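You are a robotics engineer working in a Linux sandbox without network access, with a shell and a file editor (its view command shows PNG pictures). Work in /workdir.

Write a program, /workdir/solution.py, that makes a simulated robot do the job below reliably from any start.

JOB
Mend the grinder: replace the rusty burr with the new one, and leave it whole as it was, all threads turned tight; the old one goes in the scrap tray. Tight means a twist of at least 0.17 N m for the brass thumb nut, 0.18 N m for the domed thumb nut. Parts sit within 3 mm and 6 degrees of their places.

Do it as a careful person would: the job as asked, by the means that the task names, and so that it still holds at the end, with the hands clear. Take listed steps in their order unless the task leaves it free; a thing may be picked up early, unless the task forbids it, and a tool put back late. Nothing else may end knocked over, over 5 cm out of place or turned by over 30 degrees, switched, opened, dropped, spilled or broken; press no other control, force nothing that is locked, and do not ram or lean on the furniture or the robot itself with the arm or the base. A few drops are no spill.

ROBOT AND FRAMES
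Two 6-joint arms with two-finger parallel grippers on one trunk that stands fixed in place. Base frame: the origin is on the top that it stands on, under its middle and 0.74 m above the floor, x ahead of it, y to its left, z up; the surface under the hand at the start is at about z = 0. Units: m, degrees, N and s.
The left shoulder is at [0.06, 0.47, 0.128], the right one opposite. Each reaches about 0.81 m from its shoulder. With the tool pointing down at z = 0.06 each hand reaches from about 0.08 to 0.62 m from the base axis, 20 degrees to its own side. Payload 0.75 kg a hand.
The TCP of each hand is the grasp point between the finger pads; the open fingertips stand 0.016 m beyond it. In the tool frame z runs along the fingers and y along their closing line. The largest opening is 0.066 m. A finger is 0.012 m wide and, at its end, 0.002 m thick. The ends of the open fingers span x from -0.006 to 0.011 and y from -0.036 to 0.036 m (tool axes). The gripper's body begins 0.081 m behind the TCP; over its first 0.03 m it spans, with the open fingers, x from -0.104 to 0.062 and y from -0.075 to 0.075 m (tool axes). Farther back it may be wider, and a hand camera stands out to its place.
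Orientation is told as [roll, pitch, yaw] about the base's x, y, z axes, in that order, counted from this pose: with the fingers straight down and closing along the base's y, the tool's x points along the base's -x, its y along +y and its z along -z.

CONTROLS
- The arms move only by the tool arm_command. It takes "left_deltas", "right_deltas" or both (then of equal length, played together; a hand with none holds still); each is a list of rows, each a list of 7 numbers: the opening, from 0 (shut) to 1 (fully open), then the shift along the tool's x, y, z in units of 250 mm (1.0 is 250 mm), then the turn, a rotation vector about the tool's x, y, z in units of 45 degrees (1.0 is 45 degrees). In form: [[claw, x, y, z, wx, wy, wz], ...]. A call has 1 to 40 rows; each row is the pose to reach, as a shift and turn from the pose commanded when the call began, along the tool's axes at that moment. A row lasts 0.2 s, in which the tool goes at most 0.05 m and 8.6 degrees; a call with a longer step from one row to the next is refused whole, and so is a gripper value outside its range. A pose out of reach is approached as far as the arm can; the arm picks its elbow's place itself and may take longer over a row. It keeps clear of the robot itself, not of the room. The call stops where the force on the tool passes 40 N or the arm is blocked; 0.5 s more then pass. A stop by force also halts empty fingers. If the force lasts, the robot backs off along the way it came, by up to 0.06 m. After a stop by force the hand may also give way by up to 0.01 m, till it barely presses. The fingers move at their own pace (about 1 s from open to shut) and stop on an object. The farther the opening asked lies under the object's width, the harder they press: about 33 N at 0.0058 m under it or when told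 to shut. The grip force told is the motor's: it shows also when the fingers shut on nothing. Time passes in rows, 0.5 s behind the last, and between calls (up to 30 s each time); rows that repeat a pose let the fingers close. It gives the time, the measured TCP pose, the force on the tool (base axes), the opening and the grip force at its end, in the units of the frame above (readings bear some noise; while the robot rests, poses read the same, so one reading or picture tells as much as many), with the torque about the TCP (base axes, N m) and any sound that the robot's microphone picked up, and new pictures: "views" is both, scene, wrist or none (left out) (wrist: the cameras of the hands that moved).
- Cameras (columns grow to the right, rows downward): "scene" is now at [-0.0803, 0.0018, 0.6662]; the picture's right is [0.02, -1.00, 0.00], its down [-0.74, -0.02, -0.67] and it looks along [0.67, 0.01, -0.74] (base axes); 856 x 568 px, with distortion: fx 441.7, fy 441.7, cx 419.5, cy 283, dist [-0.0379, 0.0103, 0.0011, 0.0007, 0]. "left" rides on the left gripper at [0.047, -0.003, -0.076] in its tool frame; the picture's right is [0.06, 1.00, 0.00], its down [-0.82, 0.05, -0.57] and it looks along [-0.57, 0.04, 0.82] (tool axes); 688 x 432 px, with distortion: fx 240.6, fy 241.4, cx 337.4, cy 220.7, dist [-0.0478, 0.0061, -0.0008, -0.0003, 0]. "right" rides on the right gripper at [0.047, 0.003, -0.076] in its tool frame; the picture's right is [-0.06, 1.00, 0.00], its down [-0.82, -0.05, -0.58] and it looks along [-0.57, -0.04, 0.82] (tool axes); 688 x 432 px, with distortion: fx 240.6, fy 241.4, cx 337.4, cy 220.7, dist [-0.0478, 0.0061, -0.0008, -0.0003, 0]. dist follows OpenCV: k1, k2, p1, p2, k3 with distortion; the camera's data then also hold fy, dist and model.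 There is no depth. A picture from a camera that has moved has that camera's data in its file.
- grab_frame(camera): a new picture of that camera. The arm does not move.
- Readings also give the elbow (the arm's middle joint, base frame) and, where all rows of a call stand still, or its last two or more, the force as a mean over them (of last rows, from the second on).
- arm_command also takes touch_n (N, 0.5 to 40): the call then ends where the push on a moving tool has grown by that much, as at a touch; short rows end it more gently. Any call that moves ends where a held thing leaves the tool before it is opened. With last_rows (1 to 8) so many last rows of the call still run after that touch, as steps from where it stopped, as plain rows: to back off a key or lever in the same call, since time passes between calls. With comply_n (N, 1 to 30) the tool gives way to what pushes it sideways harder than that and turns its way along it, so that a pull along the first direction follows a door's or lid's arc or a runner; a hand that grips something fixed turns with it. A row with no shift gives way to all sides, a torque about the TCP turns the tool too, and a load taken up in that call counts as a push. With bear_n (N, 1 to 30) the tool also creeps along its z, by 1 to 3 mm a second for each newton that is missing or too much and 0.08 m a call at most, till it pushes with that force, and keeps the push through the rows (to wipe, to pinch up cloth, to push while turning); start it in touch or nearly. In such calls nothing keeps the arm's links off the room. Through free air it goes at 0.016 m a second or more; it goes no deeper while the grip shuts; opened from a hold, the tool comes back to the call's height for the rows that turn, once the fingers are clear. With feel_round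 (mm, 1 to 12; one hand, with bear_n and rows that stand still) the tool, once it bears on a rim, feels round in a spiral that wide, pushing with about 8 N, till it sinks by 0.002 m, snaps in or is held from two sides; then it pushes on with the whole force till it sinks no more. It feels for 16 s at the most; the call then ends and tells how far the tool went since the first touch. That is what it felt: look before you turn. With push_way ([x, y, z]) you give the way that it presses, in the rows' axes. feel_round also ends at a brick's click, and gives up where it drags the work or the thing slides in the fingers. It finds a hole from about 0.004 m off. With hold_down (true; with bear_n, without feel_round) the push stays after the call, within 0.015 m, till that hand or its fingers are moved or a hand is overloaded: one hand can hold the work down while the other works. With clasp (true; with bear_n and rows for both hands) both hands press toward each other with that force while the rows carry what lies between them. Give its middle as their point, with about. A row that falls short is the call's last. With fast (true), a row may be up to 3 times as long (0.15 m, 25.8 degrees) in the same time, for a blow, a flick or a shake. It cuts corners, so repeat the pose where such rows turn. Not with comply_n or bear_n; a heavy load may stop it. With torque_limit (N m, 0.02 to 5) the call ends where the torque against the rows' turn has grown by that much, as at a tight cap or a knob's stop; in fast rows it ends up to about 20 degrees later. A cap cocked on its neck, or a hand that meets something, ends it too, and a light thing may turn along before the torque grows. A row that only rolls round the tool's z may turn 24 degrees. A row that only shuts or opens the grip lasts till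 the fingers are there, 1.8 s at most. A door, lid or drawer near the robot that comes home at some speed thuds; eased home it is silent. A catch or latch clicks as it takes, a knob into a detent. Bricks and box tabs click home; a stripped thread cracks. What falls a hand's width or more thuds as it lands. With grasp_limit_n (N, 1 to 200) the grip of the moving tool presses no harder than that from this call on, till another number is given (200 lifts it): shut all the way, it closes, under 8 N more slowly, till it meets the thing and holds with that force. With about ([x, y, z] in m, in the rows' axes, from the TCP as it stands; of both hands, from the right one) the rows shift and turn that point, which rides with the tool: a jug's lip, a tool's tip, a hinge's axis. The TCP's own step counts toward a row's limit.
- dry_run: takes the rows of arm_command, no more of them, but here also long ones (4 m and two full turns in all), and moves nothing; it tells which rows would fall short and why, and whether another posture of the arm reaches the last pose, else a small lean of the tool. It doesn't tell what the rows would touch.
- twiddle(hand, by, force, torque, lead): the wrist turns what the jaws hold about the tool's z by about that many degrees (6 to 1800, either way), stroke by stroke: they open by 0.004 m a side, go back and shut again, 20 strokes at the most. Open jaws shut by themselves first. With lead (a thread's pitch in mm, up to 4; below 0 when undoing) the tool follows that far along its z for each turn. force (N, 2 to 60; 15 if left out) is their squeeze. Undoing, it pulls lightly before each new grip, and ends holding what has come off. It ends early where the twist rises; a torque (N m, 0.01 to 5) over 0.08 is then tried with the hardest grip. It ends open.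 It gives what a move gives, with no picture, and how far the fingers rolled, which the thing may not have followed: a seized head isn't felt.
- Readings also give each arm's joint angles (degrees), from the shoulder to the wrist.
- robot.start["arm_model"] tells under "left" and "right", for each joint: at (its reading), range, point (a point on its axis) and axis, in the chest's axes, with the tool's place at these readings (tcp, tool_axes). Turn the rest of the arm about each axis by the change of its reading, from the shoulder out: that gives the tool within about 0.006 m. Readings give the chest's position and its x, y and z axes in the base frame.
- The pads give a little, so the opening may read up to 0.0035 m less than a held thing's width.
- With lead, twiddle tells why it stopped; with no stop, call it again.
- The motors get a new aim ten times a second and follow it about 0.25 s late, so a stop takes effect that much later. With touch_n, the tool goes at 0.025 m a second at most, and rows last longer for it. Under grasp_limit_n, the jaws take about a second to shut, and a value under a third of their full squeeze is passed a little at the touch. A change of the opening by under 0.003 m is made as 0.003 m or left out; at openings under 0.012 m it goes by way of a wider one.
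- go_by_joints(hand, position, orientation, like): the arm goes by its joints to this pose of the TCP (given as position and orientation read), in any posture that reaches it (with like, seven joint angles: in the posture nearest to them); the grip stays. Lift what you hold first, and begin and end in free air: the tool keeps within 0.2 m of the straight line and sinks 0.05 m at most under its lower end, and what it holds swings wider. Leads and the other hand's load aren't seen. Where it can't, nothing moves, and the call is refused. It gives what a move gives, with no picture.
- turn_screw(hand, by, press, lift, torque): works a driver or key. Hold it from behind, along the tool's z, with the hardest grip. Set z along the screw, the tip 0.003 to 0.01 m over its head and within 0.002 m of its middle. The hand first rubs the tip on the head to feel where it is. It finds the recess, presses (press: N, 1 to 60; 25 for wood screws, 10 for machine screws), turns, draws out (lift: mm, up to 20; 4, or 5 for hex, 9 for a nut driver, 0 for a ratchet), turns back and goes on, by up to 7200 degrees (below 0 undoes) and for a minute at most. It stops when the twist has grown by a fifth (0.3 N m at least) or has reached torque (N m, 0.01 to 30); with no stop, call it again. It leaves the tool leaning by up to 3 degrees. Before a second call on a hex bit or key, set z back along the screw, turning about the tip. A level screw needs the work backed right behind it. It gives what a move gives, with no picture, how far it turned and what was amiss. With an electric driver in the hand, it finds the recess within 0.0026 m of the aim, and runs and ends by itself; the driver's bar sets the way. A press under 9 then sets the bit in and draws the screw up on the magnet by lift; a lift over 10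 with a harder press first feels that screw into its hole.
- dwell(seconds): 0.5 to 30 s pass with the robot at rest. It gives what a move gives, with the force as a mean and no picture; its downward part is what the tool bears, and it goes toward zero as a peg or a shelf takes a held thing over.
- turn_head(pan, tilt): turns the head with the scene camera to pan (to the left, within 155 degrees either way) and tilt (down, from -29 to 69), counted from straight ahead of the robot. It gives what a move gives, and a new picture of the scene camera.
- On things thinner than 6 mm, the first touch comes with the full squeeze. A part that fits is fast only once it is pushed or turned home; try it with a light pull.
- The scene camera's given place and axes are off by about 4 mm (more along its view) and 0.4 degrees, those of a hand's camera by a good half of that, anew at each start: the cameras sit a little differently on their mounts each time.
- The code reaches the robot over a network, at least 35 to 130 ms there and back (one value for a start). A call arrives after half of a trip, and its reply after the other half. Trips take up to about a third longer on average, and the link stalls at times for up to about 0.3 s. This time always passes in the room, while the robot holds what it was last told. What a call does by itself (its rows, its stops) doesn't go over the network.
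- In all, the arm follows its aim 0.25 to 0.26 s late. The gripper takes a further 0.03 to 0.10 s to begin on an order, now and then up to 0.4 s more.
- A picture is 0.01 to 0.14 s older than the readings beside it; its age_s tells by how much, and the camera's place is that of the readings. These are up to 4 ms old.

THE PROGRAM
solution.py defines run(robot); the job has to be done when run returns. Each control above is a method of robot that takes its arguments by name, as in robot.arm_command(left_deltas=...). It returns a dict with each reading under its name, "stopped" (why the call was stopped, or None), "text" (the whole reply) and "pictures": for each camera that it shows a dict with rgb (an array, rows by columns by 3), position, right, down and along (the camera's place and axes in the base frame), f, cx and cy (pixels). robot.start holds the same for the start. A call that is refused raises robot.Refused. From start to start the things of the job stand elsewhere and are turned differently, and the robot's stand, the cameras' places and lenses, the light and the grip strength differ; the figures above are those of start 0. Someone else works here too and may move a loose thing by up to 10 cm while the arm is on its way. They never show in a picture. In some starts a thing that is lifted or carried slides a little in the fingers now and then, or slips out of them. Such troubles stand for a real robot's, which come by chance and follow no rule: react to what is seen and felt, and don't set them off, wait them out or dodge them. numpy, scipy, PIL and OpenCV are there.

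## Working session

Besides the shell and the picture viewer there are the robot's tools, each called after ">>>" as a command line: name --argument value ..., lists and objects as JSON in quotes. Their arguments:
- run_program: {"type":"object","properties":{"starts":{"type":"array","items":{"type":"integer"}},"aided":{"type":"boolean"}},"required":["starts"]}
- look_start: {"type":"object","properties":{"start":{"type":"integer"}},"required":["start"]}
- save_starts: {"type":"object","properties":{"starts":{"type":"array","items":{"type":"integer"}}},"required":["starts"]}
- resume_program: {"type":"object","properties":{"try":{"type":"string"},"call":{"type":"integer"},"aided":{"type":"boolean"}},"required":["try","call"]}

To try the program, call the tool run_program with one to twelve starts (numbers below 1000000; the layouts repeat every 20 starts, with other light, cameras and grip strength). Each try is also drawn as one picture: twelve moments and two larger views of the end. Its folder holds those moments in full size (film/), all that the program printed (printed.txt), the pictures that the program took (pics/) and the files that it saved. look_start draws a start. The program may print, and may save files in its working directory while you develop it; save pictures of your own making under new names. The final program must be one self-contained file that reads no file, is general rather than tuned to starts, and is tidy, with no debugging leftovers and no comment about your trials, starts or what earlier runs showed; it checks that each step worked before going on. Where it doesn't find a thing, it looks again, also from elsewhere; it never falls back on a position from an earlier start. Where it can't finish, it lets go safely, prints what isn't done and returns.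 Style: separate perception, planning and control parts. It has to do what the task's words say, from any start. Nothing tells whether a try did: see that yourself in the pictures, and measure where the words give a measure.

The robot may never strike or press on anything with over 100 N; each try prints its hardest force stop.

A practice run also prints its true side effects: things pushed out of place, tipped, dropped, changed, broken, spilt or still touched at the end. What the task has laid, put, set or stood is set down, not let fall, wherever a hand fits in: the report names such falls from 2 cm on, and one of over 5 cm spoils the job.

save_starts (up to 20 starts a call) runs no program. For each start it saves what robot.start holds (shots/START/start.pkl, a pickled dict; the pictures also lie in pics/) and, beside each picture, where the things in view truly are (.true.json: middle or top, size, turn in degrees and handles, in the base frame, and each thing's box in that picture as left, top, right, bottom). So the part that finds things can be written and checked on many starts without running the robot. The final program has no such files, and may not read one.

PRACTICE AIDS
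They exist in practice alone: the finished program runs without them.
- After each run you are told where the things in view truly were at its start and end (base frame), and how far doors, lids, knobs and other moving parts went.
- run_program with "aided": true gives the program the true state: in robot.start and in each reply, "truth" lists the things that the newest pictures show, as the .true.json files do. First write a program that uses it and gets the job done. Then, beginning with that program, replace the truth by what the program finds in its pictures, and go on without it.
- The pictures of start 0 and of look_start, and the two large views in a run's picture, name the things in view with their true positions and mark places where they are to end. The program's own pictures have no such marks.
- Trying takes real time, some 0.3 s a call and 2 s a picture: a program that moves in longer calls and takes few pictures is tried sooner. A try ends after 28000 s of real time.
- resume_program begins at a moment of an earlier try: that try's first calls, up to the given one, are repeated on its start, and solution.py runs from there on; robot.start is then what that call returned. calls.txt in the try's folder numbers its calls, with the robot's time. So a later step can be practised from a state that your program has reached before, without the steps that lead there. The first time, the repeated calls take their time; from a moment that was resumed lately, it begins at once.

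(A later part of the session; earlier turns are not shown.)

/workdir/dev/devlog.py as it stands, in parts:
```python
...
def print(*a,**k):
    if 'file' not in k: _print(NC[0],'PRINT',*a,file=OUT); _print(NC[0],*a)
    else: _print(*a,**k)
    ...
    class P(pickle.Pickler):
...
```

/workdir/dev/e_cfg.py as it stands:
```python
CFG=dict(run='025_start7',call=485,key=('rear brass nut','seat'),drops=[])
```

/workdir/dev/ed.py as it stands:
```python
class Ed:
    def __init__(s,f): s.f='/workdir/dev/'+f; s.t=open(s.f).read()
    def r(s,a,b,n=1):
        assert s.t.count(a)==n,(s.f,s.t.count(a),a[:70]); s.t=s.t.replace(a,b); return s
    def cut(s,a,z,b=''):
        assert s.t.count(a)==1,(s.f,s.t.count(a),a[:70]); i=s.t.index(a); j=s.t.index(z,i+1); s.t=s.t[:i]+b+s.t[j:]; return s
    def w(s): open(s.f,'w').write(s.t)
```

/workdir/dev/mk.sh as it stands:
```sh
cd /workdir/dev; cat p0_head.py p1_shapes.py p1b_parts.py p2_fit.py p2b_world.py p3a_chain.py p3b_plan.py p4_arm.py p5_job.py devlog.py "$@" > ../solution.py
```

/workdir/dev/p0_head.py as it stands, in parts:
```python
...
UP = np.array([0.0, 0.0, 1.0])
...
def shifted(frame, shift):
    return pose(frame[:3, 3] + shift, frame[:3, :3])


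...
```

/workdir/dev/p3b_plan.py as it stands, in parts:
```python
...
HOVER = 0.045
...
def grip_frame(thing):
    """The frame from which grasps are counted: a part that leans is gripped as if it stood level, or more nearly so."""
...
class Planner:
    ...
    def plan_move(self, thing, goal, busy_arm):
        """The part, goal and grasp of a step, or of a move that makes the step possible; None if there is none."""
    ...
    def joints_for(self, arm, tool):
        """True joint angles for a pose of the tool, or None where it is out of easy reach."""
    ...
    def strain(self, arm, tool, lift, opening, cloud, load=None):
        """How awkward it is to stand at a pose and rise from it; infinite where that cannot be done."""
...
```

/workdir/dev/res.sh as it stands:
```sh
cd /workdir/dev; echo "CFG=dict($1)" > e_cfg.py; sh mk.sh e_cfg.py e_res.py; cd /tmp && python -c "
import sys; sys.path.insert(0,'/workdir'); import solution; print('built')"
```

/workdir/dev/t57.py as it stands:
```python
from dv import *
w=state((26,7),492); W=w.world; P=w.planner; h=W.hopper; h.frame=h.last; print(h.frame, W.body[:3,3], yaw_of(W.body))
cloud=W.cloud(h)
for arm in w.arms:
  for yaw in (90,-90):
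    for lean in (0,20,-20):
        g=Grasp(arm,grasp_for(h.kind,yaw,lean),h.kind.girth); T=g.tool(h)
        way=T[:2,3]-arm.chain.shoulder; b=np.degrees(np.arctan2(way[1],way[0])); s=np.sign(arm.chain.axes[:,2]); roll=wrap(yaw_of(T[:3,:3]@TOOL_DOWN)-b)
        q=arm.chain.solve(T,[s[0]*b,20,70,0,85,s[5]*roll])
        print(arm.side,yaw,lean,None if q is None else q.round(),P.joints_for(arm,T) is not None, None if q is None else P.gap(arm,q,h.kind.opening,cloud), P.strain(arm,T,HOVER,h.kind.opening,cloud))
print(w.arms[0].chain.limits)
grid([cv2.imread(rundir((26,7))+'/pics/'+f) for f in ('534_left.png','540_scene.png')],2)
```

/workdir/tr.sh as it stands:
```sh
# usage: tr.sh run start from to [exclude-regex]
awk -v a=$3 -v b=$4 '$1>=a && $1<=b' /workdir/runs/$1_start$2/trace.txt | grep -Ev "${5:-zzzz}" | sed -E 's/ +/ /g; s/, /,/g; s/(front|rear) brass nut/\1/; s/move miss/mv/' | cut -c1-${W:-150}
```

```bash
cd /workdir/dev; head -32 ../runs/027_start7/trace.txt | cut -c1-220
```

```text
485 FIND hopper ([402, 151, 203], 1, -2) t 752.9
486    travel left miss [0.0, 0.9, -1.7] q [44.0, 14.0, 78.0, -2.0, 90.0, 20.0] p [369.6, 173.6, 193.4] F [5.9, -4.2, 0.9] Tz -0.01 w 21.1/0
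488    guesses hopper [('0.92 0.77/159', ([417, 145, 58], 40, 4)), ('0.59 0.35/65', ([458, 60, 56], 43, 3)), ('0.56 0.38/97', ([531, 126, 60], 43, -178))] TRUE d=[3, -5, 1] tilt 41 yaw -85.0
489    travel left miss [-0.8, -0.1, 2.5] q [42.0, 22.0, 58.0, -2.0, 101.0, 18.0] p [408.7, 163.3, 237.1] F [-3.6, 4.0, -3.7] Tz 0.01 w 65.9/0
490     fix [1.1, -0.8, -0.7] [0.2, 0.0, 0.0] 0.71 129 w65
490     fix [1.2, -1.0, -0.8] [0.2, 0.1, 0.0] 0.71 129 w65
491    travel left miss [0.6, -0.6, 0.1] q [38.0, 31.0, 44.0, -2.0, 107.0, -76.0] p [452.1, 170.2, 234.7] F [-6.5, 4.0, -3.8] Tz 0.04 w 65.9/0
492     fix [0.4, -0.8, 0.3] [-0.2, -0.1, 0.1] 0.73 153 w77
492     fix [0.5, -0.9, 0.4] [-0.1, -0.1, 0.1] 0.73 154 w78
492    recognise hopper ([417, 145, 58], 40, 5) TRUE d=[3, -5, 0] tilt 41 yaw -85.0
492 BRING hopper seat t 770.6
492   TAKE hopper left lean 20 t 770.6
493 PRINT Setback: the left arm cannot reach [0.464 0.149 0.144]
493 WITHDRAW
495       move miss [0.1, -0.0, -0.4] p [453.2, 169.4, 261.2] F [-6.2, 6.2, -4.1] Tz 0.02 w 31.0/0
496    travel left miss [-1.1, 2.2, 1.5] q [-1.0, -29.0, 105.0, -1.0, 105.0, 4.0] p [258.7, 472.5, 291.5] F [2.9, -0.4, 2.2] Tz -0.02 w 31.0/0
497    take_in True ([296, 56, 12], 0, -1) ([359, 58, 12], 0, 0)
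498    travel right miss [-1.5, 1.0, -4.6] q [68.0, 25.0, 53.0, -2.0, 88.0, 5.0] p [268.4, 6.9, 247.2] F [-2.4, -8.1, -3.5] Tz -0.01 w 32.7/0
501     fix [1.3, 1.5, 0.0] [-0.2, -0.0, 0.4] 0.84 221 w135
501     fix [1.3, 1.6, 0.1] [-0.3, -0.0, 0.4] 0.84 221 w135
502    travel right miss [0.9, -1.2, -1.1] q [-1.0, -28.0, 105.0, 2.0, 103.0, -3.0] p [261.1, -471.0, 288.9] F [2.7, 0.8, 2.4] Tz 0.02 w 65.7/0
503    travel left miss [1.6, -0.6, -3.4] q [60.0, 22.0, 53.0, -2.0, 107.0, 6.0] p [286.0, 77.5, 263.7] F [-4.4, 6.0, -3.9] Tz -0.02 w 31.0/0
506     fix [-0.2, 0.1, 0.3] [-0.0, 0.1, 0.0] 0.79 205 w128
506     fix [-0.2, 0.0, 0.3] [-0.0, 0.1, 0.0] 0.79 205 w128
506    survey [2.5, -2.8, 0.0] ([295, 54, 12], 0, -2) [[-0.3, -0.2, -0.1, 1.8, -1.1, -5.7], [-0.2, -0.1, 0.2, -0.8, 0.7, 2.0]]
506 BRING hopper seat t 811.9
506   TAKE hopper left lean 20 t 811.9
507 PRINT Setback: the left arm cannot reach [0.464 0.149 0.144]
507 WITHDRAW
509       move miss [0.5, -1.3, -1.5] p [286.2, 76.3, 292.8] F [-2.9, 6.2, -4.3] Tz -0.01 w 31.0/0
510    travel left miss [-1.5, 1.9, 0.5] q [-1.0, -29.0, 105.0, -1.0, 105.0, 4.0] p [258.3, 472.2, 290.5] F [3.1, -0.8, 1.7] Tz -0.03 w 31.0/0
511    take_in True ([295, 54, 12], 0, -1) ([358, 55, 12], 0, 0)
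```

```bash
cd /workdir/dev; export OMP_NUM_THREADS=1 OPENBLAS_NUM_THREADS=1; python - <<'E'
from ed import Ed
Ed('p3b_plan.py').r('''        """The tool's pose at a height on the steepest way in that keeps the part between the fingers."""
        tool = grip_frame(thing) @ self.frame
        way = UP - tool[2, 1] * tool[:3, 1]
        return shifted(tool, height * way / way[2])
''','''        """The tool's pose at a height on its way in, which ends along the plane of the pads."""
        tool = grip_frame(thing) @ self.frame
        way = UP - tool[2, 1] * tool[:3, 1]
        return shifted(tool, height * UP + min(height, 0.02) * (way / way[2] - UP))
''').r('''        options = [(self.strain(arm, grasp.tool(thing), lift, kind.opening, cloud), grasp) for grasp in grasps]
''','''        options = [(self.strain(arm, grasp.tool(thing), lift, kind.opening, cloud), grasp) for grasp in grasps
                   if self.joints_for(arm, grasp.tool(thing, lift)) is not None]
''').w()
E
cat >> t57.py <<'E'
g=P.plan_move(h,'seat',w.arms[0]); print(g and (g[1],g[2].arm.side,P.joints_for(g[2].arm,g[2].tool(h,HOVER))))
E
python t57.py | tail -1;  sh res.sh "run='025_start7',call=485,key=('rear brass nut','seat'),drops=[]"
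```

```text
('seat', 'left', array([ 34.3927,  48.7168,  31.5129,  13.6007, 114.733 , -46.9833]))
built
```

>>> resume_program --try "025_start7" --call 485 --aided true

```text
start 7: the program ran to its end; ended at 845 s after 72 calls; force stops 0; side effects: cm nut1 is still touched; picture: runs/028_start7/film.png
truly, at the start (base frame, m): grounds drawer middle [0.271, 0.06, 0.045], turned -90.0 degrees; burr middle [0.297, 0.22, 0.03], turned 137.0 degrees; iron hopper middle [0.295, 0.06, 0.124], turned -90.0 degrees; crank middle [0.295, 0.017, 0.169], turned -90.0 degrees; brass thumb nut middle [0.238, 0.117, 0.109], turned -90.0 degrees; brass thumb nut middle [0.352, 0.003, 0.109], turned -90.0 degrees; domed thumb nut middle [0.295, 0.06, 0.173], turned -90.0 degrees; rusty burr middle [0.295, 0.06, 0.115], turned -90.0 degrees; scrap top [0.28, -0.365, 0.004], turned -90.0 degrees; coffee grinder middle [0.295, 0.06, 0.092], turned -90.0 degrees; grinder parts board middle [0.355, 0.06, 0.006], turned -90.0 degrees; scrap tray middle [0.28, -0.365, 0.011], turned -90.0 degrees
truly, at the end (base frame, m): grounds drawer middle [0.27, 0.059, 0.045], turned -91.0 degrees; burr middle [0.293, 0.058, 0.115], turned 134.0 degrees; iron hopper middle [0.293, 0.058, 0.124], turned -91.0 degrees; crank middle [0.282, 0.359, 0.03], turned 0.0 degrees; brass thumb nut middle [0.26, 0.268, 0.02], turned -55.0 degrees; brass thumb nut middle [0.422, -0.213, 0.042], turned 127.0 degrees; domed thumb nut middle [0.236, 0.281, 0.022], turned -34.0 degrees; rusty burr middle [0.288, -0.362, 0.022], turned -163.0 degrees; scrap top [0.28, -0.365, 0.004], turned -90.0 degrees; scrap tray middle [0.28, -0.365, 0.011], turned -90.0 degrees; grinder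 parts board middle [0.355, 0.06, 0.006], turned -90.0 degrees; coffee grinder middle [0.294, 0.058, 0.092], turned -91.0 degrees; grinder leaflet middle [0.657, 0.135, 0.133], turned -89.0 degrees
557 done 0 0
557 cpu 28
```

```bash
cd /workdir/dev; grep -vE "fix|feel" ../runs/028_start7/trace.txt | sed -n 7,30p | cut -c1-200; sh res.sh "run='025_start1',call=344,key=('rear brass nut','seat'),drops=[]"
```

```text
492 BRING hopper seat t 771.1
492   TAKE hopper left lean 20 t 771.1
494    travel left miss [1.2, -1.1, 0.9] q [35.0, 50.0, 30.0, 12.0, 116.0, -42.0] p [456.4, 147.0, 145.1] F [-7.9, 4.9, -1.8] Tz 0.04 w 31.0/0
495     sight hopper True 0.74/167#13 [416.7, 144.9, 58.4] [-2.0, 41.0, 5.0] TRUE d=[3, -5, 1] tilt 41 yaw -85.0
496       move miss [-0.4, -0.0, -0.6] p [455.7, 148.3, 122.5] F [4.1, -2.6, 0.7] Tz -0.01 w 31.0/0
497     sight hopper True 0.69/99#0 [416.7, 145.5, 58.5] [-2.0, 41.0, 4.0] TRUE d=[3, -4, 1] tilt 41 yaw -85.0
498       move miss [-0.3, 0.6, -5.5] p [448.9, 148.9, 95.6] F [9.8, -7.3, -0.3] Tz -0.04 w 31.0/0
499     sight hopper True 0.67/85#0 [416.7, 145.6, 58.0] [-2.0, 40.0, 5.0] TRUE d=[3, -4, 1] tilt 41 yaw -85.0
503       move miss [0.5, 2.3, -6.6] p [448.7, 151.4, 121.5] F [-3.6, 2.9, -7.2] Tz 0.01 w 20.1/33
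504       move miss [-0.4, -0.2, 1.0] p [447.8, 148.9, 129.1] F [-3.3, 1.9, -8.0] Tz 0.01 w 20.1/33
505     load 0.61/83#5 H [-4.3, -0.5, 50.9] rel [132.0, 92.4, -15.5] [-5.5, 21.1, 5.2] TRUE d=[3, -4, 1] tilt 22 yaw -84.0
507    travel left miss [-3.3, -0.8, -1.4] q [63.0, 30.0, 46.0, -5.0, 110.0, -25.0] p [291.6, 54.3, 234.7] F [5.7, -10.1, -1.5] Tz 0.0 w 20.1/33
508     load 0.64/88#6 H [-4.3, -0.5, 50.9] rel [-3.4, 0.4, 87.0] [0.7, -0.3, -2.2] TRUE d=[1, -4, 0] tilt 1 yaw -92.0
512     load 0.66/90#5 H [-4.3, -0.5, 50.9] rel [0.4, 0.1, 85.6] [-0.2, 0.0, -1.5] TRUE d=[1, -4, 0] tilt 0 yaw -91.0
513       move miss [-0.5, -1.1, -0.8] p [294.4, 53.7, 200.3] F [5.7, -9.9, -3.9] Tz 0.02 w 20.1/33
514     load 0.68/92#5 H [-4.3, -0.4, 50.9] rel [-0.1, -1.5, 52.3] [-0.1, -0.2, -1.7] TRUE d=[2, -4, 0] tilt 0 yaw -91.0
516     load 0.70/95#6 H [-4.3, -0.4, 50.9] rel [-0.5, -0.7, 48.8] [-0.1, -0.2, -1.8] TRUE d=[1, -4, 1] tilt 0 yaw -91.0
536    lowered 0.4 p [294.4, 55.0, 148.5] F [2.4, -3.7, 6.3] Tz 0.0 w 20.1/33
537     load 0.72/83#6 H [-4.0, -0.4, 50.9] rel [-0.7, 0.1, 0.4] [0.2, 0.1, -1.6] TRUE d=[1, -3, 0] tilt 0 yaw -91.0
540       move miss [-0.2, -0.4, 4.9] p [293.4, 54.0, 188.5] F [-1.4, 2.8, -2.2] Tz -0.02 w 31.2/0
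541     sight hopper True 0.76/129#0 [-0.5, 0.0, 0.4] [0.0, 0.0, -1.0] TRUE d=[0, -4, 0] tilt 0 yaw -91.0
541 BRING rear brass nut seat t 825.4
541   TAKE rear brass nut right lean 0 t 825.4
543    travel left miss [0.7, 1.4, -0.5] q [-1.0, -29.0, 105.0, -1.0, 104.0, 4.0] p [260.5, 471.7, 289.5] F [2.6, -0.2, 1.2] Tz -0.03 w 31.2/0
built
```

>>> resume_program --try "025_start1" --call 344 --aided true

```text
start 1: the program ran to its end; ended at 1051 s after 232 calls; force stops 0; side effects: cm nut1 is still touched; picture: runs/029_start1/film.png
truly, at the start (base frame, m): grounds drawer middle [0.271, 0.01, 0.045], turned -90.0 degrees; burr middle [0.348, -0.119, 0.03], turned -44.0 degrees; iron hopper middle [0.295, 0.01, 0.124], turned -90.0 degrees; crank middle [0.295, -0.033, 0.169], turned -90.0 degrees; brass thumb nut middle [0.238, 0.067, 0.109], turned -90.0 degrees; brass thumb nut middle [0.352, -0.047, 0.109], turned -90.0 degrees; domed thumb nut middle [0.295, 0.01, 0.173], turned -90.0 degrees; rusty burr middle [0.295, 0.01, 0.115], turned -90.0 degrees; scrap top [0.28, -0.415, 0.004], turned -90.0 degrees; coffee grinder middle [0.295, 0.01, 0.092], turned -90.0 degrees; grinder parts board middle [0.355, 0.01, 0.006], turned -90.0 degrees; scrap tray middle [0.28, -0.415, 0.011], turned -90.0 degrees; grinder leaflet middle [0.672, -0.104, 0.133], turned -90.0 degrees
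truly, at the end (base frame, m): grounds drawer middle [0.272, 0.01, 0.045], turned -90.0 degrees; burr middle [0.295, 0.01, 0.115], turned -31.0 degrees; iron hopper middle [0.295, 0.011, 0.124], turned -89.0 degrees; crank middle [0.437, 0.096, 0.03], turned -89.0 degrees; brass thumb nut middle [0.261, 0.152, 0.02], turned -89.0 degrees; brass thumb nut middle [0.234, -0.139, 0.042], turned -72.0 degrees; domed thumb nut middle [0.413, 0.219, 0.022], turned -19.0 degrees; rusty burr middle [0.276, -0.412, 0.022], turned -149.0 degrees; scrap top [0.28, -0.415, 0.004], turned -90.0 degrees; coffee grinder middle [0.295, 0.01, 0.092], turned -90.0 degrees; grinder parts board middle [0.355, 0.01, 0.006], turned -90.0 degrees; scrap tray middle [0.28, -0.415, 0.011], turned -90.0 degrees; grinder leaflet middle [0.672, -0.104, 0.133], turned -90.0 degrees
452 Setback: the new burr is not where it should be
576 done 0 1
576 cpu 190
```

```bash
cd /workdir/dev; grep -E "FIND|BRING|TAKE|PRINT|recognise|on_seat|sight|lowered" ../runs/029_start1/trace.txt | cut -c1-170; grep -E "FIND|BRING|PRINT" ../runs/025_start1/trace.txt | cut -c1-120 | sed -n 7,18p
```

```text
344 FIND hopper ([347, -70, 199], 2, 1) t 619.8
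354    recognise hopper None TRUE d=[-349, 138, -62] tilt 21 yaw -89.0 at [0.349, -0.138, 0.062]
373    recognise hopper ([357, -129, 36], 21, 1) TRUE d=[8, -1, -1] tilt 21 yaw -89.0
373 BRING hopper aside t 824.1
373   TAKE hopper right lean 1 t 824.1
376     sight hopper True 0.76/185#4 [355.7, -128.7, 36.4] [21.0, -0.0, 1.0] TRUE d=[7, 0, 0] tilt 21 yaw -89.0
378     sight hopper True 0.70/133#0 [355.7, -128.8, 36.3] [21.0, 0.0, 1.0] TRUE d=[7, 0, 0] tilt 21 yaw -89.0
380     sight hopper True 0.72/105#1 [355.5, -128.8, 36.4] [21.0, 0.0, 1.0] TRUE d=[7, 0, 0] tilt 21 yaw -89.0
404    lowered 0.0 p [340.4, -255.6, 64.0] F [-1.6, 1.5, 9.3] Tz -0.19 w 20.2/33
408     sight hopper True 0.80/130#1 [341.2, -258.8, 11.9] [0.0, -0.0, -0.0] TRUE d=[8, 1, 0] tilt 0 yaw -91.0
408 BRING rusty burr tray t 871.0
408   TAKE rusty burr right lean 10 t 871.0
412     sight rusty burr True 0.67/45#0 [0.1, 0.1, -0.2] tl 0 TRUE d=[5, -1, -1] tilt 0 yaw -90.0
414     sight rusty burr True 0.56/38#0 [0.1, 0.1, -0.0] tl 0 TRUE d=[5, -1, -1] tilt 0 yaw -90.0
416     sight rusty burr True 0.63/41#0 [0.2, 0.0, 0.1] tl 0 TRUE d=[5, 0, 0] tilt 0 yaw -90.0
444    lowered 1.9 p [284.7, -413.2, 45.0] F [-3.1, -0.9, 11.1] Tz -0.06 w 22.1/33
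448     sight rusty burr True 0.61/57#0 [286.2, -413.8, 4.4] tl 0 TRUE d=[10, -2, 0] tilt 0 yaw -149.0
448 BRING new burr seat t 916.2
448   TAKE new burr right lean 10 t 916.2
451     sight new burr False 0.23/22#0 [357.7, -121.0, 12.5] tl 0 TRUE d=[13, -30, 0] tilt 0 yaw -30.0 at [0.345, -0.091, 0.03]
452     sight new burr False 0.33/29#0 [357.7, -121.0, 12.5] tl 0 TRUE d=[13, -30, 0] tilt 0 yaw -30.0 at [0.345, -0.091, 0.03]
452 PRINT Setback: the new burr is not where it should be
454 FIND new burr ([358, -121, 13], 0, 0) t 924.7
461    recognise new burr ([352, -91, 11], 0, 0) TRUE d=[7, 0, -1] tilt 0 yaw -30.0
461 BRING new burr seat t 936.5
461   TAKE new burr right lean 10 t 936.5
465     sight new burr True 0.75/70#1 [351.9, -90.9, 11.3] tl 0 TRUE d=[7, 0, -1] tilt 0 yaw -30.0
467     sight new burr True 0.66/62#0 [351.4, -90.6, 12.1] tl 0 TRUE d=[6, 0, 0] tilt 0 yaw -30.0
469     sight new burr True 0.66/61#0 [351.1, -90.5, 11.3] tl 0 TRUE d=[6, 0, -1] tilt 0 yaw -30.0
508    lowered 0.9 p [300.1, 8.7, 136.7] F [1.1, 1.1, 10.4] Tz 0.06 w 22.1/33
513     sight new burr True 0.70/46#0 [0.3, 0.4, 0.2] tl 0 TRUE d=[5, 0, 0] tilt 0 yaw -31.0
513 BRING hopper seat t 989.3
513   TAKE hopper right lean 10 t 989.3
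517     sight hopper True 0.67/112#0 [340.5, -260.6, 12.4] [-0.0, 0.0, -0.0] TRUE d=[8, -2, 0] tilt 0 yaw -91.0
520     sight hopper True 0.53/82#0 [340.7, -260.2, 12.4] [-0.0, 0.0, -0.0] TRUE d=[8, -1, 0] tilt 0 yaw -91.0
522     sight hopper True 0.50/71#0 [340.3, -260.1, 12.2] [-0.0, 0.0, -0.0] TRUE d=[7, -1, 0] tilt 0 yaw -91.0
556    lowered 0.9 p [300.4, 8.4, 151.7] F [1.2, 1.3, 4.2] Tz -0.08 w 20.2/33
561     sight hopper True 0.53/80#0 [0.1, 0.1, 0.3] [0.0, -0.0, 0.0] TRUE d=[7, 0, 0] tilt 0 yaw -89.0
561 BRING rear brass nut seat t 1036.3
561   TAKE rear brass nut right lean 0 t 1036.3
565     sight rear brass nut True 0.80/64#0 [241.7, -139.8, 12.8] tl 0 TRUE d=[8, 0, 1] tilt 0 yaw -68.0
568     sight rear brass nut True 0.75/60#0 [241.0, -139.8, 12.9] tl 0 TRUE d=[7, 0, 1] tilt 0 yaw -68.0
570     sight rear brass nut True 0.75/60#0 [240.7, -139.9, 12.8] tl 0 TRUE d=[7, 0, 1] tilt 0 yaw -68.0
576 PRINT done 0 1
576 PRINT cpu 190
215 FIND front brass nut ([247, 76, 129], 1, 73) t 395.2
228 BRING rear brass nut aside t 419.9
320 BRING hopper aside t 586.9
339 PRINT DROP hopper [0.35, -0.07, 0.24]
341 PRINT Setback: the hopper slipped out of the hand
344 FIND hopper ([347, -70, 199], 2, 1) t 619.8
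376 PRINT Not finished: the hopper was not found. Not in place: domed nut, crank, front brass nut, rear brass nut, hoppe
378 PRINT cpu 98
```

```bash
cd /workdir/dev; grep -E "guesses" ../runs/029_start1/trace.txt | cut -c1-130 | head -16; for s in 4 12 15; do echo == $s; grep -E "FIND|BRING|PRINT" ../runs/025_start$s/trace.txt | cut -c1-100 | head -22; done; sh res.sh "run='025_start4',call=338,key=('rear brass nut','seat'),drops=[],bad=8"
```

```text
347    guesses hopper [('0.66 0.50/111', ([355, -130, 36], 21, -89)), ('0.59 0.39/75', ([457, -212, 57], 41, 0)), ('0.57 0.37/69',
349    guesses hopper [('0.66 0.39/81', ([355, -130, 36], 21, -89)), ('0.64 0.50/78', ([194, 5, 67], 51, -5)), ('0.60 0.42/93', ([
350    guesses hopper [('0.83 0.85/148', ([176, 6, 60], 65, -4)), ('0.71 0.59/99', ([185, 45, 62], 58, 5)), ('0.68 0.42/98', ([355
356    guesses hopper [('0.69 0.45/93', ([353, -128, 40], 21, -90)), ('0.60 0.39/90', ([519, 14, 26], 13, -5)), ('0.60 0.39/88', (
358    guesses hopper [('0.62 0.35/76', ([553, -101, 45], 49, 49)), ('0.58 0.40/70', ([457, -24, 66], 45, 1)), ('0.57 0.31/68', ([
360    guesses hopper [('0.68 0.44/63', ([454, 106, 63], 44, 10)), ('0.67 0.55/41', ([310, 117, 53], 48, -90)), ('0.65 0.43/71', (
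362    guesses hopper [('0.63 0.52/53', ([236, 114, 57], 42, -91)), ('0.59 0.53/77', ([281, 115, 56], 39, -94)), ('0.57 0.36/68', 
364    guesses hopper [('0.61 0.37/85', ([32, -75, 23], 30, -171)), ('0.59 0.38/78', ([34, -114, 25], 30, -172)), ('0.56 0.34/76',
367    guesses hopper [('0.61 0.42/69', ([354, -131, 39], 21, -87)), ('0.52 0.32/55', ([333, -135, 49], 30, -66)), ('0.50 0.37/57'
369    guesses hopper [('0.88 0.65/123', ([357, -129, 36], 20, -89)), ('0.61 0.31/55', ([458, -186, 64], 45, 5)), ('0.58 0.41/62',
457    guesses new burr [('1.03 0.71/67', ([354, -91, 10], 0, 0)), ('0.78 0.62/39', ([357, -76, 48], 175, -90)), ('0.73 0.66/51', 
== 4
12 FIND new burr None t 42.7
18 BRING domed nut aside t 54.6
69 PRINT Setback: the domed nut slipped out of the hand
71 FIND domed nut ([298, 98, 198], 1, 172) t 163.0
79 BRING domed nut aside t 178.9
79 PRINT Setback: the domed nut cannot be reached where it lies
90 BRING crank aside t 220.5
120 BRING front brass nut aside t 257.0
202 BRING rear brass nut aside t 412.3
317 BRING hopper aside t 601.6
336 PRINT Setback: the hopper slipped out of the hand
338 FIND domed nut ([310, 64, 123], 100, -166) t 633.0
392 FIND hopper ([279, 336, 62], 2, 0) t 789.8
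426 BRING rusty burr tray t 887.5
465 BRING new burr seat t 942.9
482 PRINT DROP new burr [0.35, 0.17, 0.16]
484 PRINT Setback: the new burr slipped out of the hand
487 FIND new burr ([353, 170, 124], 2, 0) t 969.1
495 BRING new burr seat t 988.1
562 BRING hopper seat t 1051.0
684 PRINT Setback: the hopper does not go onto its seat
716 FIND hopper ([341, 218, 14], 0, -1) t 1201.0
== 12
14 FIND new burr None t 44.8
19 BRING domed nut aside t 55.5
69 PRINT DROP domed nut [0.32, 0.09, 0.21]
71 PRINT Setback: the domed nut slipped out of the hand
74 FIND domed nut ([318, 87, 193], 1, 170) t 162.4
127 BRING crank aside t 355.9
163 BRING front brass nut aside t 406.8
243 PRINT DROP front brass nut [0.24, 0.2, 0.11]
245 PRINT Setback: the front brass nut slipped out of the hand
248 FIND front brass nut ([239, 198, 88], 0, 76) t 563.2
256 BRING rear brass nut aside t 578.0
409 BRING hopper aside t 802.5
426 PRINT Setback: the hopper slipped out of the hand
428 FIND domed nut ([318, 87, 193], 1, 170) t 824.0
471 PRINT Setback: the grinder is not where it was
482 FIND domed nut ([318, 87, 193], 1, 170) t 986.9
528 PRINT Not finished: the domed nut was not found. Not in place: domed nut, crank, front brass nut
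531 PRINT cpu 260
== 15
14 FIND new burr None t 45.2
20 BRING domed nut aside t 58.0
70 PRINT DROP domed nut [0.36, 0.11, 0.2]
72 PRINT Setback: the domed nut slipped out of the hand
75 FIND domed nut ([359, 115, 179], 1, 162) t 169.9
82 BRING crank aside t 188.3
118 BRING front brass nut aside t 238.4
203 BRING rear brass nut aside t 393.8
315 BRING hopper aside t 568.4
355 BRING rusty burr tray t 608.4
376 PRINT DROP rusty burr [0.3, 0.06, 0.24]
378 PRINT Setback: the rusty burr slipped out of the hand
380 FIND rusty burr ([298, 60, 200], 1, 1) t 642.6
384 BRING rusty burr tray t 654.3
423 BRING new burr seat t 702.8
437 PRINT DROP new burr [0.3, -0.03, 0.23]
439 PRINT Setback: the new burr slipped out of the hand
442 FIND new burr ([302, -31, 192], 0, 0) t 724.3
447 BRING new burr seat t 731.4
478 FIND new burr ([317, -120, 14], 0, 90) t 765.5
485 BRING new burr seat t 778.3
517 FIND new burr ([306, -197, 14], 0, -148) t 815.6
built
```

>>> resume_program --try "025_start4" --call 338 --aided true

```text
start 4: the program ran to its end; ended at 1169 s after 337 calls; force stops 0; side effects: cm nut1 is still touched; picture: runs/030_start4/film.png
truly, at the start (base frame, m): grounds drawer middle [0.271, 0.06, 0.045], turned -90.0 degrees; burr middle [0.352, 0.191, 0.03], turned -55.0 degrees; iron hopper middle [0.295, 0.06, 0.124], turned -90.0 degrees; crank middle [0.295, 0.017, 0.169], turned -90.0 degrees; brass thumb nut middle [0.238, 0.117, 0.109], turned -90.0 degrees; brass thumb nut middle [0.352, 0.003, 0.109], turned -90.0 degrees; domed thumb nut middle [0.295, 0.06, 0.173], turned -90.0 degrees; rusty burr middle [0.295, 0.06, 0.115], turned -90.0 degrees; scrap top [0.28, -0.365, 0.004], turned -90.0 degrees; coffee grinder middle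 [0.295, 0.06, 0.092], turned -90.0 degrees; grinder parts board middle [0.355, 0.06, 0.006], turned -90.0 degrees; scrap tray middle [0.28, -0.365, 0.011], turned -90.0 degrees; grinder leaflet middle [0.644, 0.061, 0.133], turned -92.0 degrees
truly, at the end (base frame, m): grounds drawer middle [0.271, 0.06, 0.045], turned -90.0 degrees; burr middle [0.295, 0.059, 0.115], turned -45.0 degrees; iron hopper middle [0.294, 0.06, 0.124], turned -91.0 degrees; crank middle [0.437, 0.197, 0.03], turned -90.0 degrees; brass thumb nut middle [0.238, 0.221, 0.02], turned -23.0 degrees; brass thumb nut middle [0.42, -0.218, 0.043], turned 103.0 degrees; domed thumb nut middle [0.419, 0.301, 0.022], turned -13.0 degrees; rusty burr middle [0.29, -0.367, 0.022], turned -134.0 degrees; scrap top [0.28, -0.365, 0.004], turned -90.0 degrees; scrap tray middle [0.28, -0.365, 0.011], turned -90.0 degrees; grinder parts board middle [0.355, 0.06, 0.006], turned -90.0 degrees; coffee grinder middle [0.295, 0.059, 0.092], turned -90.0 degrees; grinder leaflet middle [0.644, 0.061, 0.133], turned -92.0 degrees
579 Setback: the hopper slipped out of the hand
599 Setback: the hopper slipped out of the hand
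675 done 0 2
675 cpu 145
```

```bash
cd /workdir/dev; grep -E "FIND|BRING|TAKE|PRINT|recognise|on_seat|lowered" ../runs/030_start4/trace.txt | cut -c1-150; W=150 sh ../tr.sh 030 4 568 600 "fix|guess"; sh res.sh "run='025_start12',call=428,key=('rear brass nut','seat'),drops=[],bad=8"
```

```text
338 FIND hopper ([279, 336, 62], 2, 0) t 633.0
345    recognise hopper ([287, 325, 15], 0, -1) TRUE d=[3, -4, 3] tilt 0 yaw -91.0
345 FIND domed nut ([310, 64, 123], 100, -166) t 649.9
347    on_seat domed nut 0.83/215#1 None TRUE d=[-313, -73, -120] tilt 75 yaw 120.0 at [0.313, 0.073, 0.12]
349    on_seat domed nut 0.27/24#0 None TRUE d=[-313, -73, -120] tilt 75 yaw 120.0 at [0.313, 0.073, 0.12]
384    recognise domed nut None TRUE d=[-313, -73, -120] tilt 75 yaw 120.0 at [0.313, 0.073, 0.12]
389    recognise domed nut None TRUE d=[-313, -73, -120] tilt 75 yaw 120.0 at [0.313, 0.073, 0.12]
394    recognise domed nut None TRUE d=[-313, -73, -120] tilt 75 yaw 120.0 at [0.313, 0.073, 0.12]
400    recognise domed nut ([305, 66, 121], 77, 28) TRUE d=[1, -2, 3] tilt 75 yaw 120.0
400 BRING domed nut aside t 830.8
400   TAKE domed nut left lean 48 t 830.8
439    lowered 0.6 p [422.0, 303.0, 31.8] F [-2.1, 2.6, 9.9] Tz -0.08 w 26.4/34
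443 BRING hopper aside t 888.2
443   TAKE hopper left lean 0 t 888.2
470    lowered 4.3 p [280.2, 340.3, 67.6] F [-2.4, 1.4, 3.3] Tz 0.04 w 20.1/33
474 BRING rusty burr tray t 921.6
474   TAKE rusty burr right lean 20 t 921.6
511    lowered 0.1 p [286.8, -368.4, 46.8] F [-3.0, -0.7, 12.7] Tz -0.03 w 22.0/34
515 BRING new burr seat t 972.6
515   TAKE new burr left lean 0 t 972.6
559    lowered 1.9 p [295.7, 56.5, 137.8] F [-0.6, 2.0, 13.3] Tz 0.01 w 20.8/33
564 BRING hopper seat t 1018.0
564   TAKE hopper left lean 0 t 1018.0
579 PRINT Setback: the hopper slipped out of the hand
581 FIND hopper ([306, 294, 80], 1, 0) t 1037.3
588    recognise hopper ([293, 326, 14], 0, 0) TRUE d=[2, -3, 2] tilt 0 yaw -90.0
588 BRING hopper seat t 1053.9
588   TAKE hopper left lean 0 t 1053.9
599 PRINT Setback: the hopper slipped out of the hand
602 FIND hopper ([291, 327, 35], 0, 0) t 1077.6
609    recognise hopper ([291, 327, 14], 0, 1) TRUE d=[3, -3, 2] tilt 0 yaw -89.0
609 BRING hopper seat t 1094.7
609   TAKE hopper left lean 0 t 1094.7
655    lowered 0.7 p [294.8, 57.3, 147.7] F [1.5, -3.7, 6.4] Tz 0.03 w 20.1/33
660 BRING rear brass nut seat t 1151.0
660   TAKE rear brass nut right lean 0 t 1151.0
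675 PRINT done 0 2
675 PRINT cpu 145
568 sight hopper True 0.76/136#0 [280.7,339.5,14.0] [-0.0,-0.0,-0.0] TRUE d=[3,-3,2] tilt 0 yaw -90.0
569 mv [-0.1,0.3,0.1] p [280.6,339.8,90.1] F [0.7,0.1,2.3] Tz 0.0 w 32.5/0
570 sight hopper True 0.63/104#0 [280.7,339.8,14.0] [-0.0,-0.0,-0.0] TRUE d=[3,-2,2] tilt 0 yaw -90.0
571 mv [-0.3,-0.3,0.0] p [280.4,339.5,68.0] F [0.7,0.3,2.2] Tz 0.0 w 32.5/0
572 sight hopper True 0.60/72#1 [280.9,339.9,13.9] [0.0,-0.0,-0.0] TRUE d=[3,-2,2] tilt 0 yaw -90.0
576 mv [-4.0,2.1,-4.5] p [276.7,342.3,82.1] F [0.5,-0.2,-10.2] Tz 0.01 w 20.1/33
577 mv [-0.6,0.0,0.4] p [280.1,340.2,87.0] F [0.7,-0.1,-8.2] Tz 0.0 w 20.1/33
578 load 0.55/73#6 H [-0.6,0.5,51.0] rel [-17.2,282.0,-61.0] [-0.3,-0.4,-0.1] TRUE d=[3,-2,2] tilt 0 yaw -90.0
579 >> stopped in row 4 (left hand): the held thing left the tool; the commanded pose is now the measured one
579 PRINT Setback: the hopper slipped out of the hand
579 WITHDRAW
581 mv [-0.8,0.4,-3.0] p [303.8,295.8,158.0] F [0.3,1.0,-2.8] Tz 0.0 w 21.1/0
581 FIND hopper ([306,294,80],1,0) t 1037.3
582 travel left miss [0.7,-0.4,1.5] q [35.0,-17.0,115.0,-0.0,83.0,4.0] p [276.6,314.8,192.4] F [3.0,-1.8,0.7] Tz -0.03 w 21.1/0
585 travel left miss [-0.2,-1.2,0.9] q [31.0,-21.0,118.0,-0.0,83.0,-0.0] p [270.3,341.6,193.1] F [4.0,-1.9,1.6] Tz 0.05 w 65.7/0
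587 travel left miss [-0.1,1.6,-0.9] q [25.0,-15.0,113.0,-0.0,83.0,-95.0] p [309.3,350.2,191.3] F [-3.5,1.1,-1.7] Tz 0.04 w 65.7/0
588 recognise hopper ([293,326,14],0,0) TRUE d=[2,-3,2] tilt 0 yaw -90.0
588 BRING hopper seat t 1053.9
588 TAKE hopper left lean 0 t 1053.9
590 travel left miss [0.1,0.5,1.0] q [31.0,-11.0,126.0,-0.0,67.0,-60.0] p [293.3,326.7,112.3] F [1.3,0.5,2.8] Tz 0.01 w 30.7/0
591 sight hopper True 0.85/218#1 [293.2,326.7,13.8] [-0.0,-0.0,0.0] TRUE d=[2,-2,2] tilt 0 yaw -90.0
592 mv [0.8,-0.4,-0.1] p [294.0,326.4,89.7] F [0.3,-0.7,2.1] Tz 0.01 w 30.7/0
593 sight hopper True 0.63/105#0 [293.4,326.9,13.7] [-0.0,-0.0,0.0] TRUE d=[2,-2,2] tilt 0 yaw -90.0
594 mv [-0.3,-0.2,0.4] p [293.1,326.6,68.1] F [1.2,0.4,1.7] Tz 0.02 w 30.7/0
595 sight hopper True 0.58/68#1 [293.1,327.0,13.9] [0.0,-0.0,0.0] TRUE d=[2,-2,2] tilt 0 yaw -90.0
599 PRINT Setback: the hopper slipped out of the hand
599 WITHDRAW
600 >> stopped in row 1 (left hand): the held thing left the tool; the commanded pose is now the measured one
built
```

>>> resume_program --try "025_start12" --call 428 --aided true

```text
start 12: the program ran to its end; ended at 1903 s after 475 calls; force stops 10, the hardest at 48 N; side effects: none; picture: runs/031_start12/film.png
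truly, at the start (base frame, m): grounds drawer middle [0.271, 0.06, 0.045], turned -90.0 degrees; burr middle [0.324, 0.201, 0.03], turned 150.0 degrees; iron hopper middle [0.295, 0.06, 0.124], turned -90.0 degrees; crank middle [0.295, 0.017, 0.169], turned -90.0 degrees; brass thumb nut middle [0.238, 0.117, 0.109], turned -90.0 degrees; brass thumb nut middle [0.352, 0.003, 0.109], turned -90.0 degrees; domed thumb nut middle [0.295, 0.06, 0.173], turned -90.0 degrees; rusty burr middle [0.295, 0.06, 0.115], turned -90.0 degrees; scrap top [0.28, -0.365, 0.004], turned -90.0 degrees; coffee grinder middle [0.295, 0.06, 0.092], turned -90.0 degrees; grinder parts board middle [0.355, 0.06, 0.006], turned -90.0 degrees; grinder leaflet middle [0.642, 0.069, 0.133], turned -87.0 degrees; scrap tray middle [0.28, -0.365, 0.011], turned -90.0 degrees
truly, at the end (base frame, m): grounds drawer middle [0.272, 0.07, 0.045], turned -88.0 degrees; burr middle [0.324, 0.203, 0.03], turned 146.0 degrees; iron hopper middle [0.286, 0.336, 0.039], turned -83.0 degrees; crank middle [0.427, 0.169, 0.03], turned -90.0 degrees; brass thumb nut middle [0.243, 0.195, 0.02], turned -43.0 degrees; brass thumb nut middle [0.444, 0.275, 0.02], turned -159.0 degrees; domed thumb nut middle [0.262, -0.162, 0.022], turned -45.0 degrees; rusty burr middle [0.276, -0.365, 0.022], turned -139.0 degrees; scrap top [0.28, -0.365, 0.004], turned -90.0 degrees; coffee grinder middle [0.296, 0.071, 0.092], turned -88.0 degrees; grinder parts board middle [0.355, 0.061, 0.006], turned -90.0 degrees; scrap tray middle [0.28, -0.365, 0.011], turned -90.0 degrees; grinder leaflet middle [0.642, 0.069, 0.133], turned -87.0 degrees
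535 Setback: the domed nut slipped out of the hand
648 Setback: the right arm stopped in row 4 (right hand): the arm was blocked (hand on something outside); the commanded pose is now the measured one
667 Setback: the right arm stopped in row 5 (right hand): the force on the tool passed its limit at 47 N (the readings are from after the stop); the commanded pose is now the measured one
689 Setback: the right arm stopped in row 4 (right hand): the arm was blocked (hand on something outside); the commanded pose is now the measured one
707 Setback: the right arm stopped in row 5 (right hand): the force on the tool passed its limit at 45 N (the readings are from after the stop); the commanded pose is now the measured one
727 Setback: the right arm stopped in row 4 (right hand): the arm was blocked (hand on something outside); the commanded pose is now the measured one
745 Setback: the right arm stopped in row 5 (right hand): the force on the tool passed its limit at 48 N (the readings are from after the stop); the commanded pose is now the measured one
766 Setback: the right arm stopped in row 4 (right hand): the arm was blocked (hand on something outside); the commanded pose is now the measured one
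903 Setback: the new burr slipped out of the hand
903 done 0 9
903 cpu 272
```

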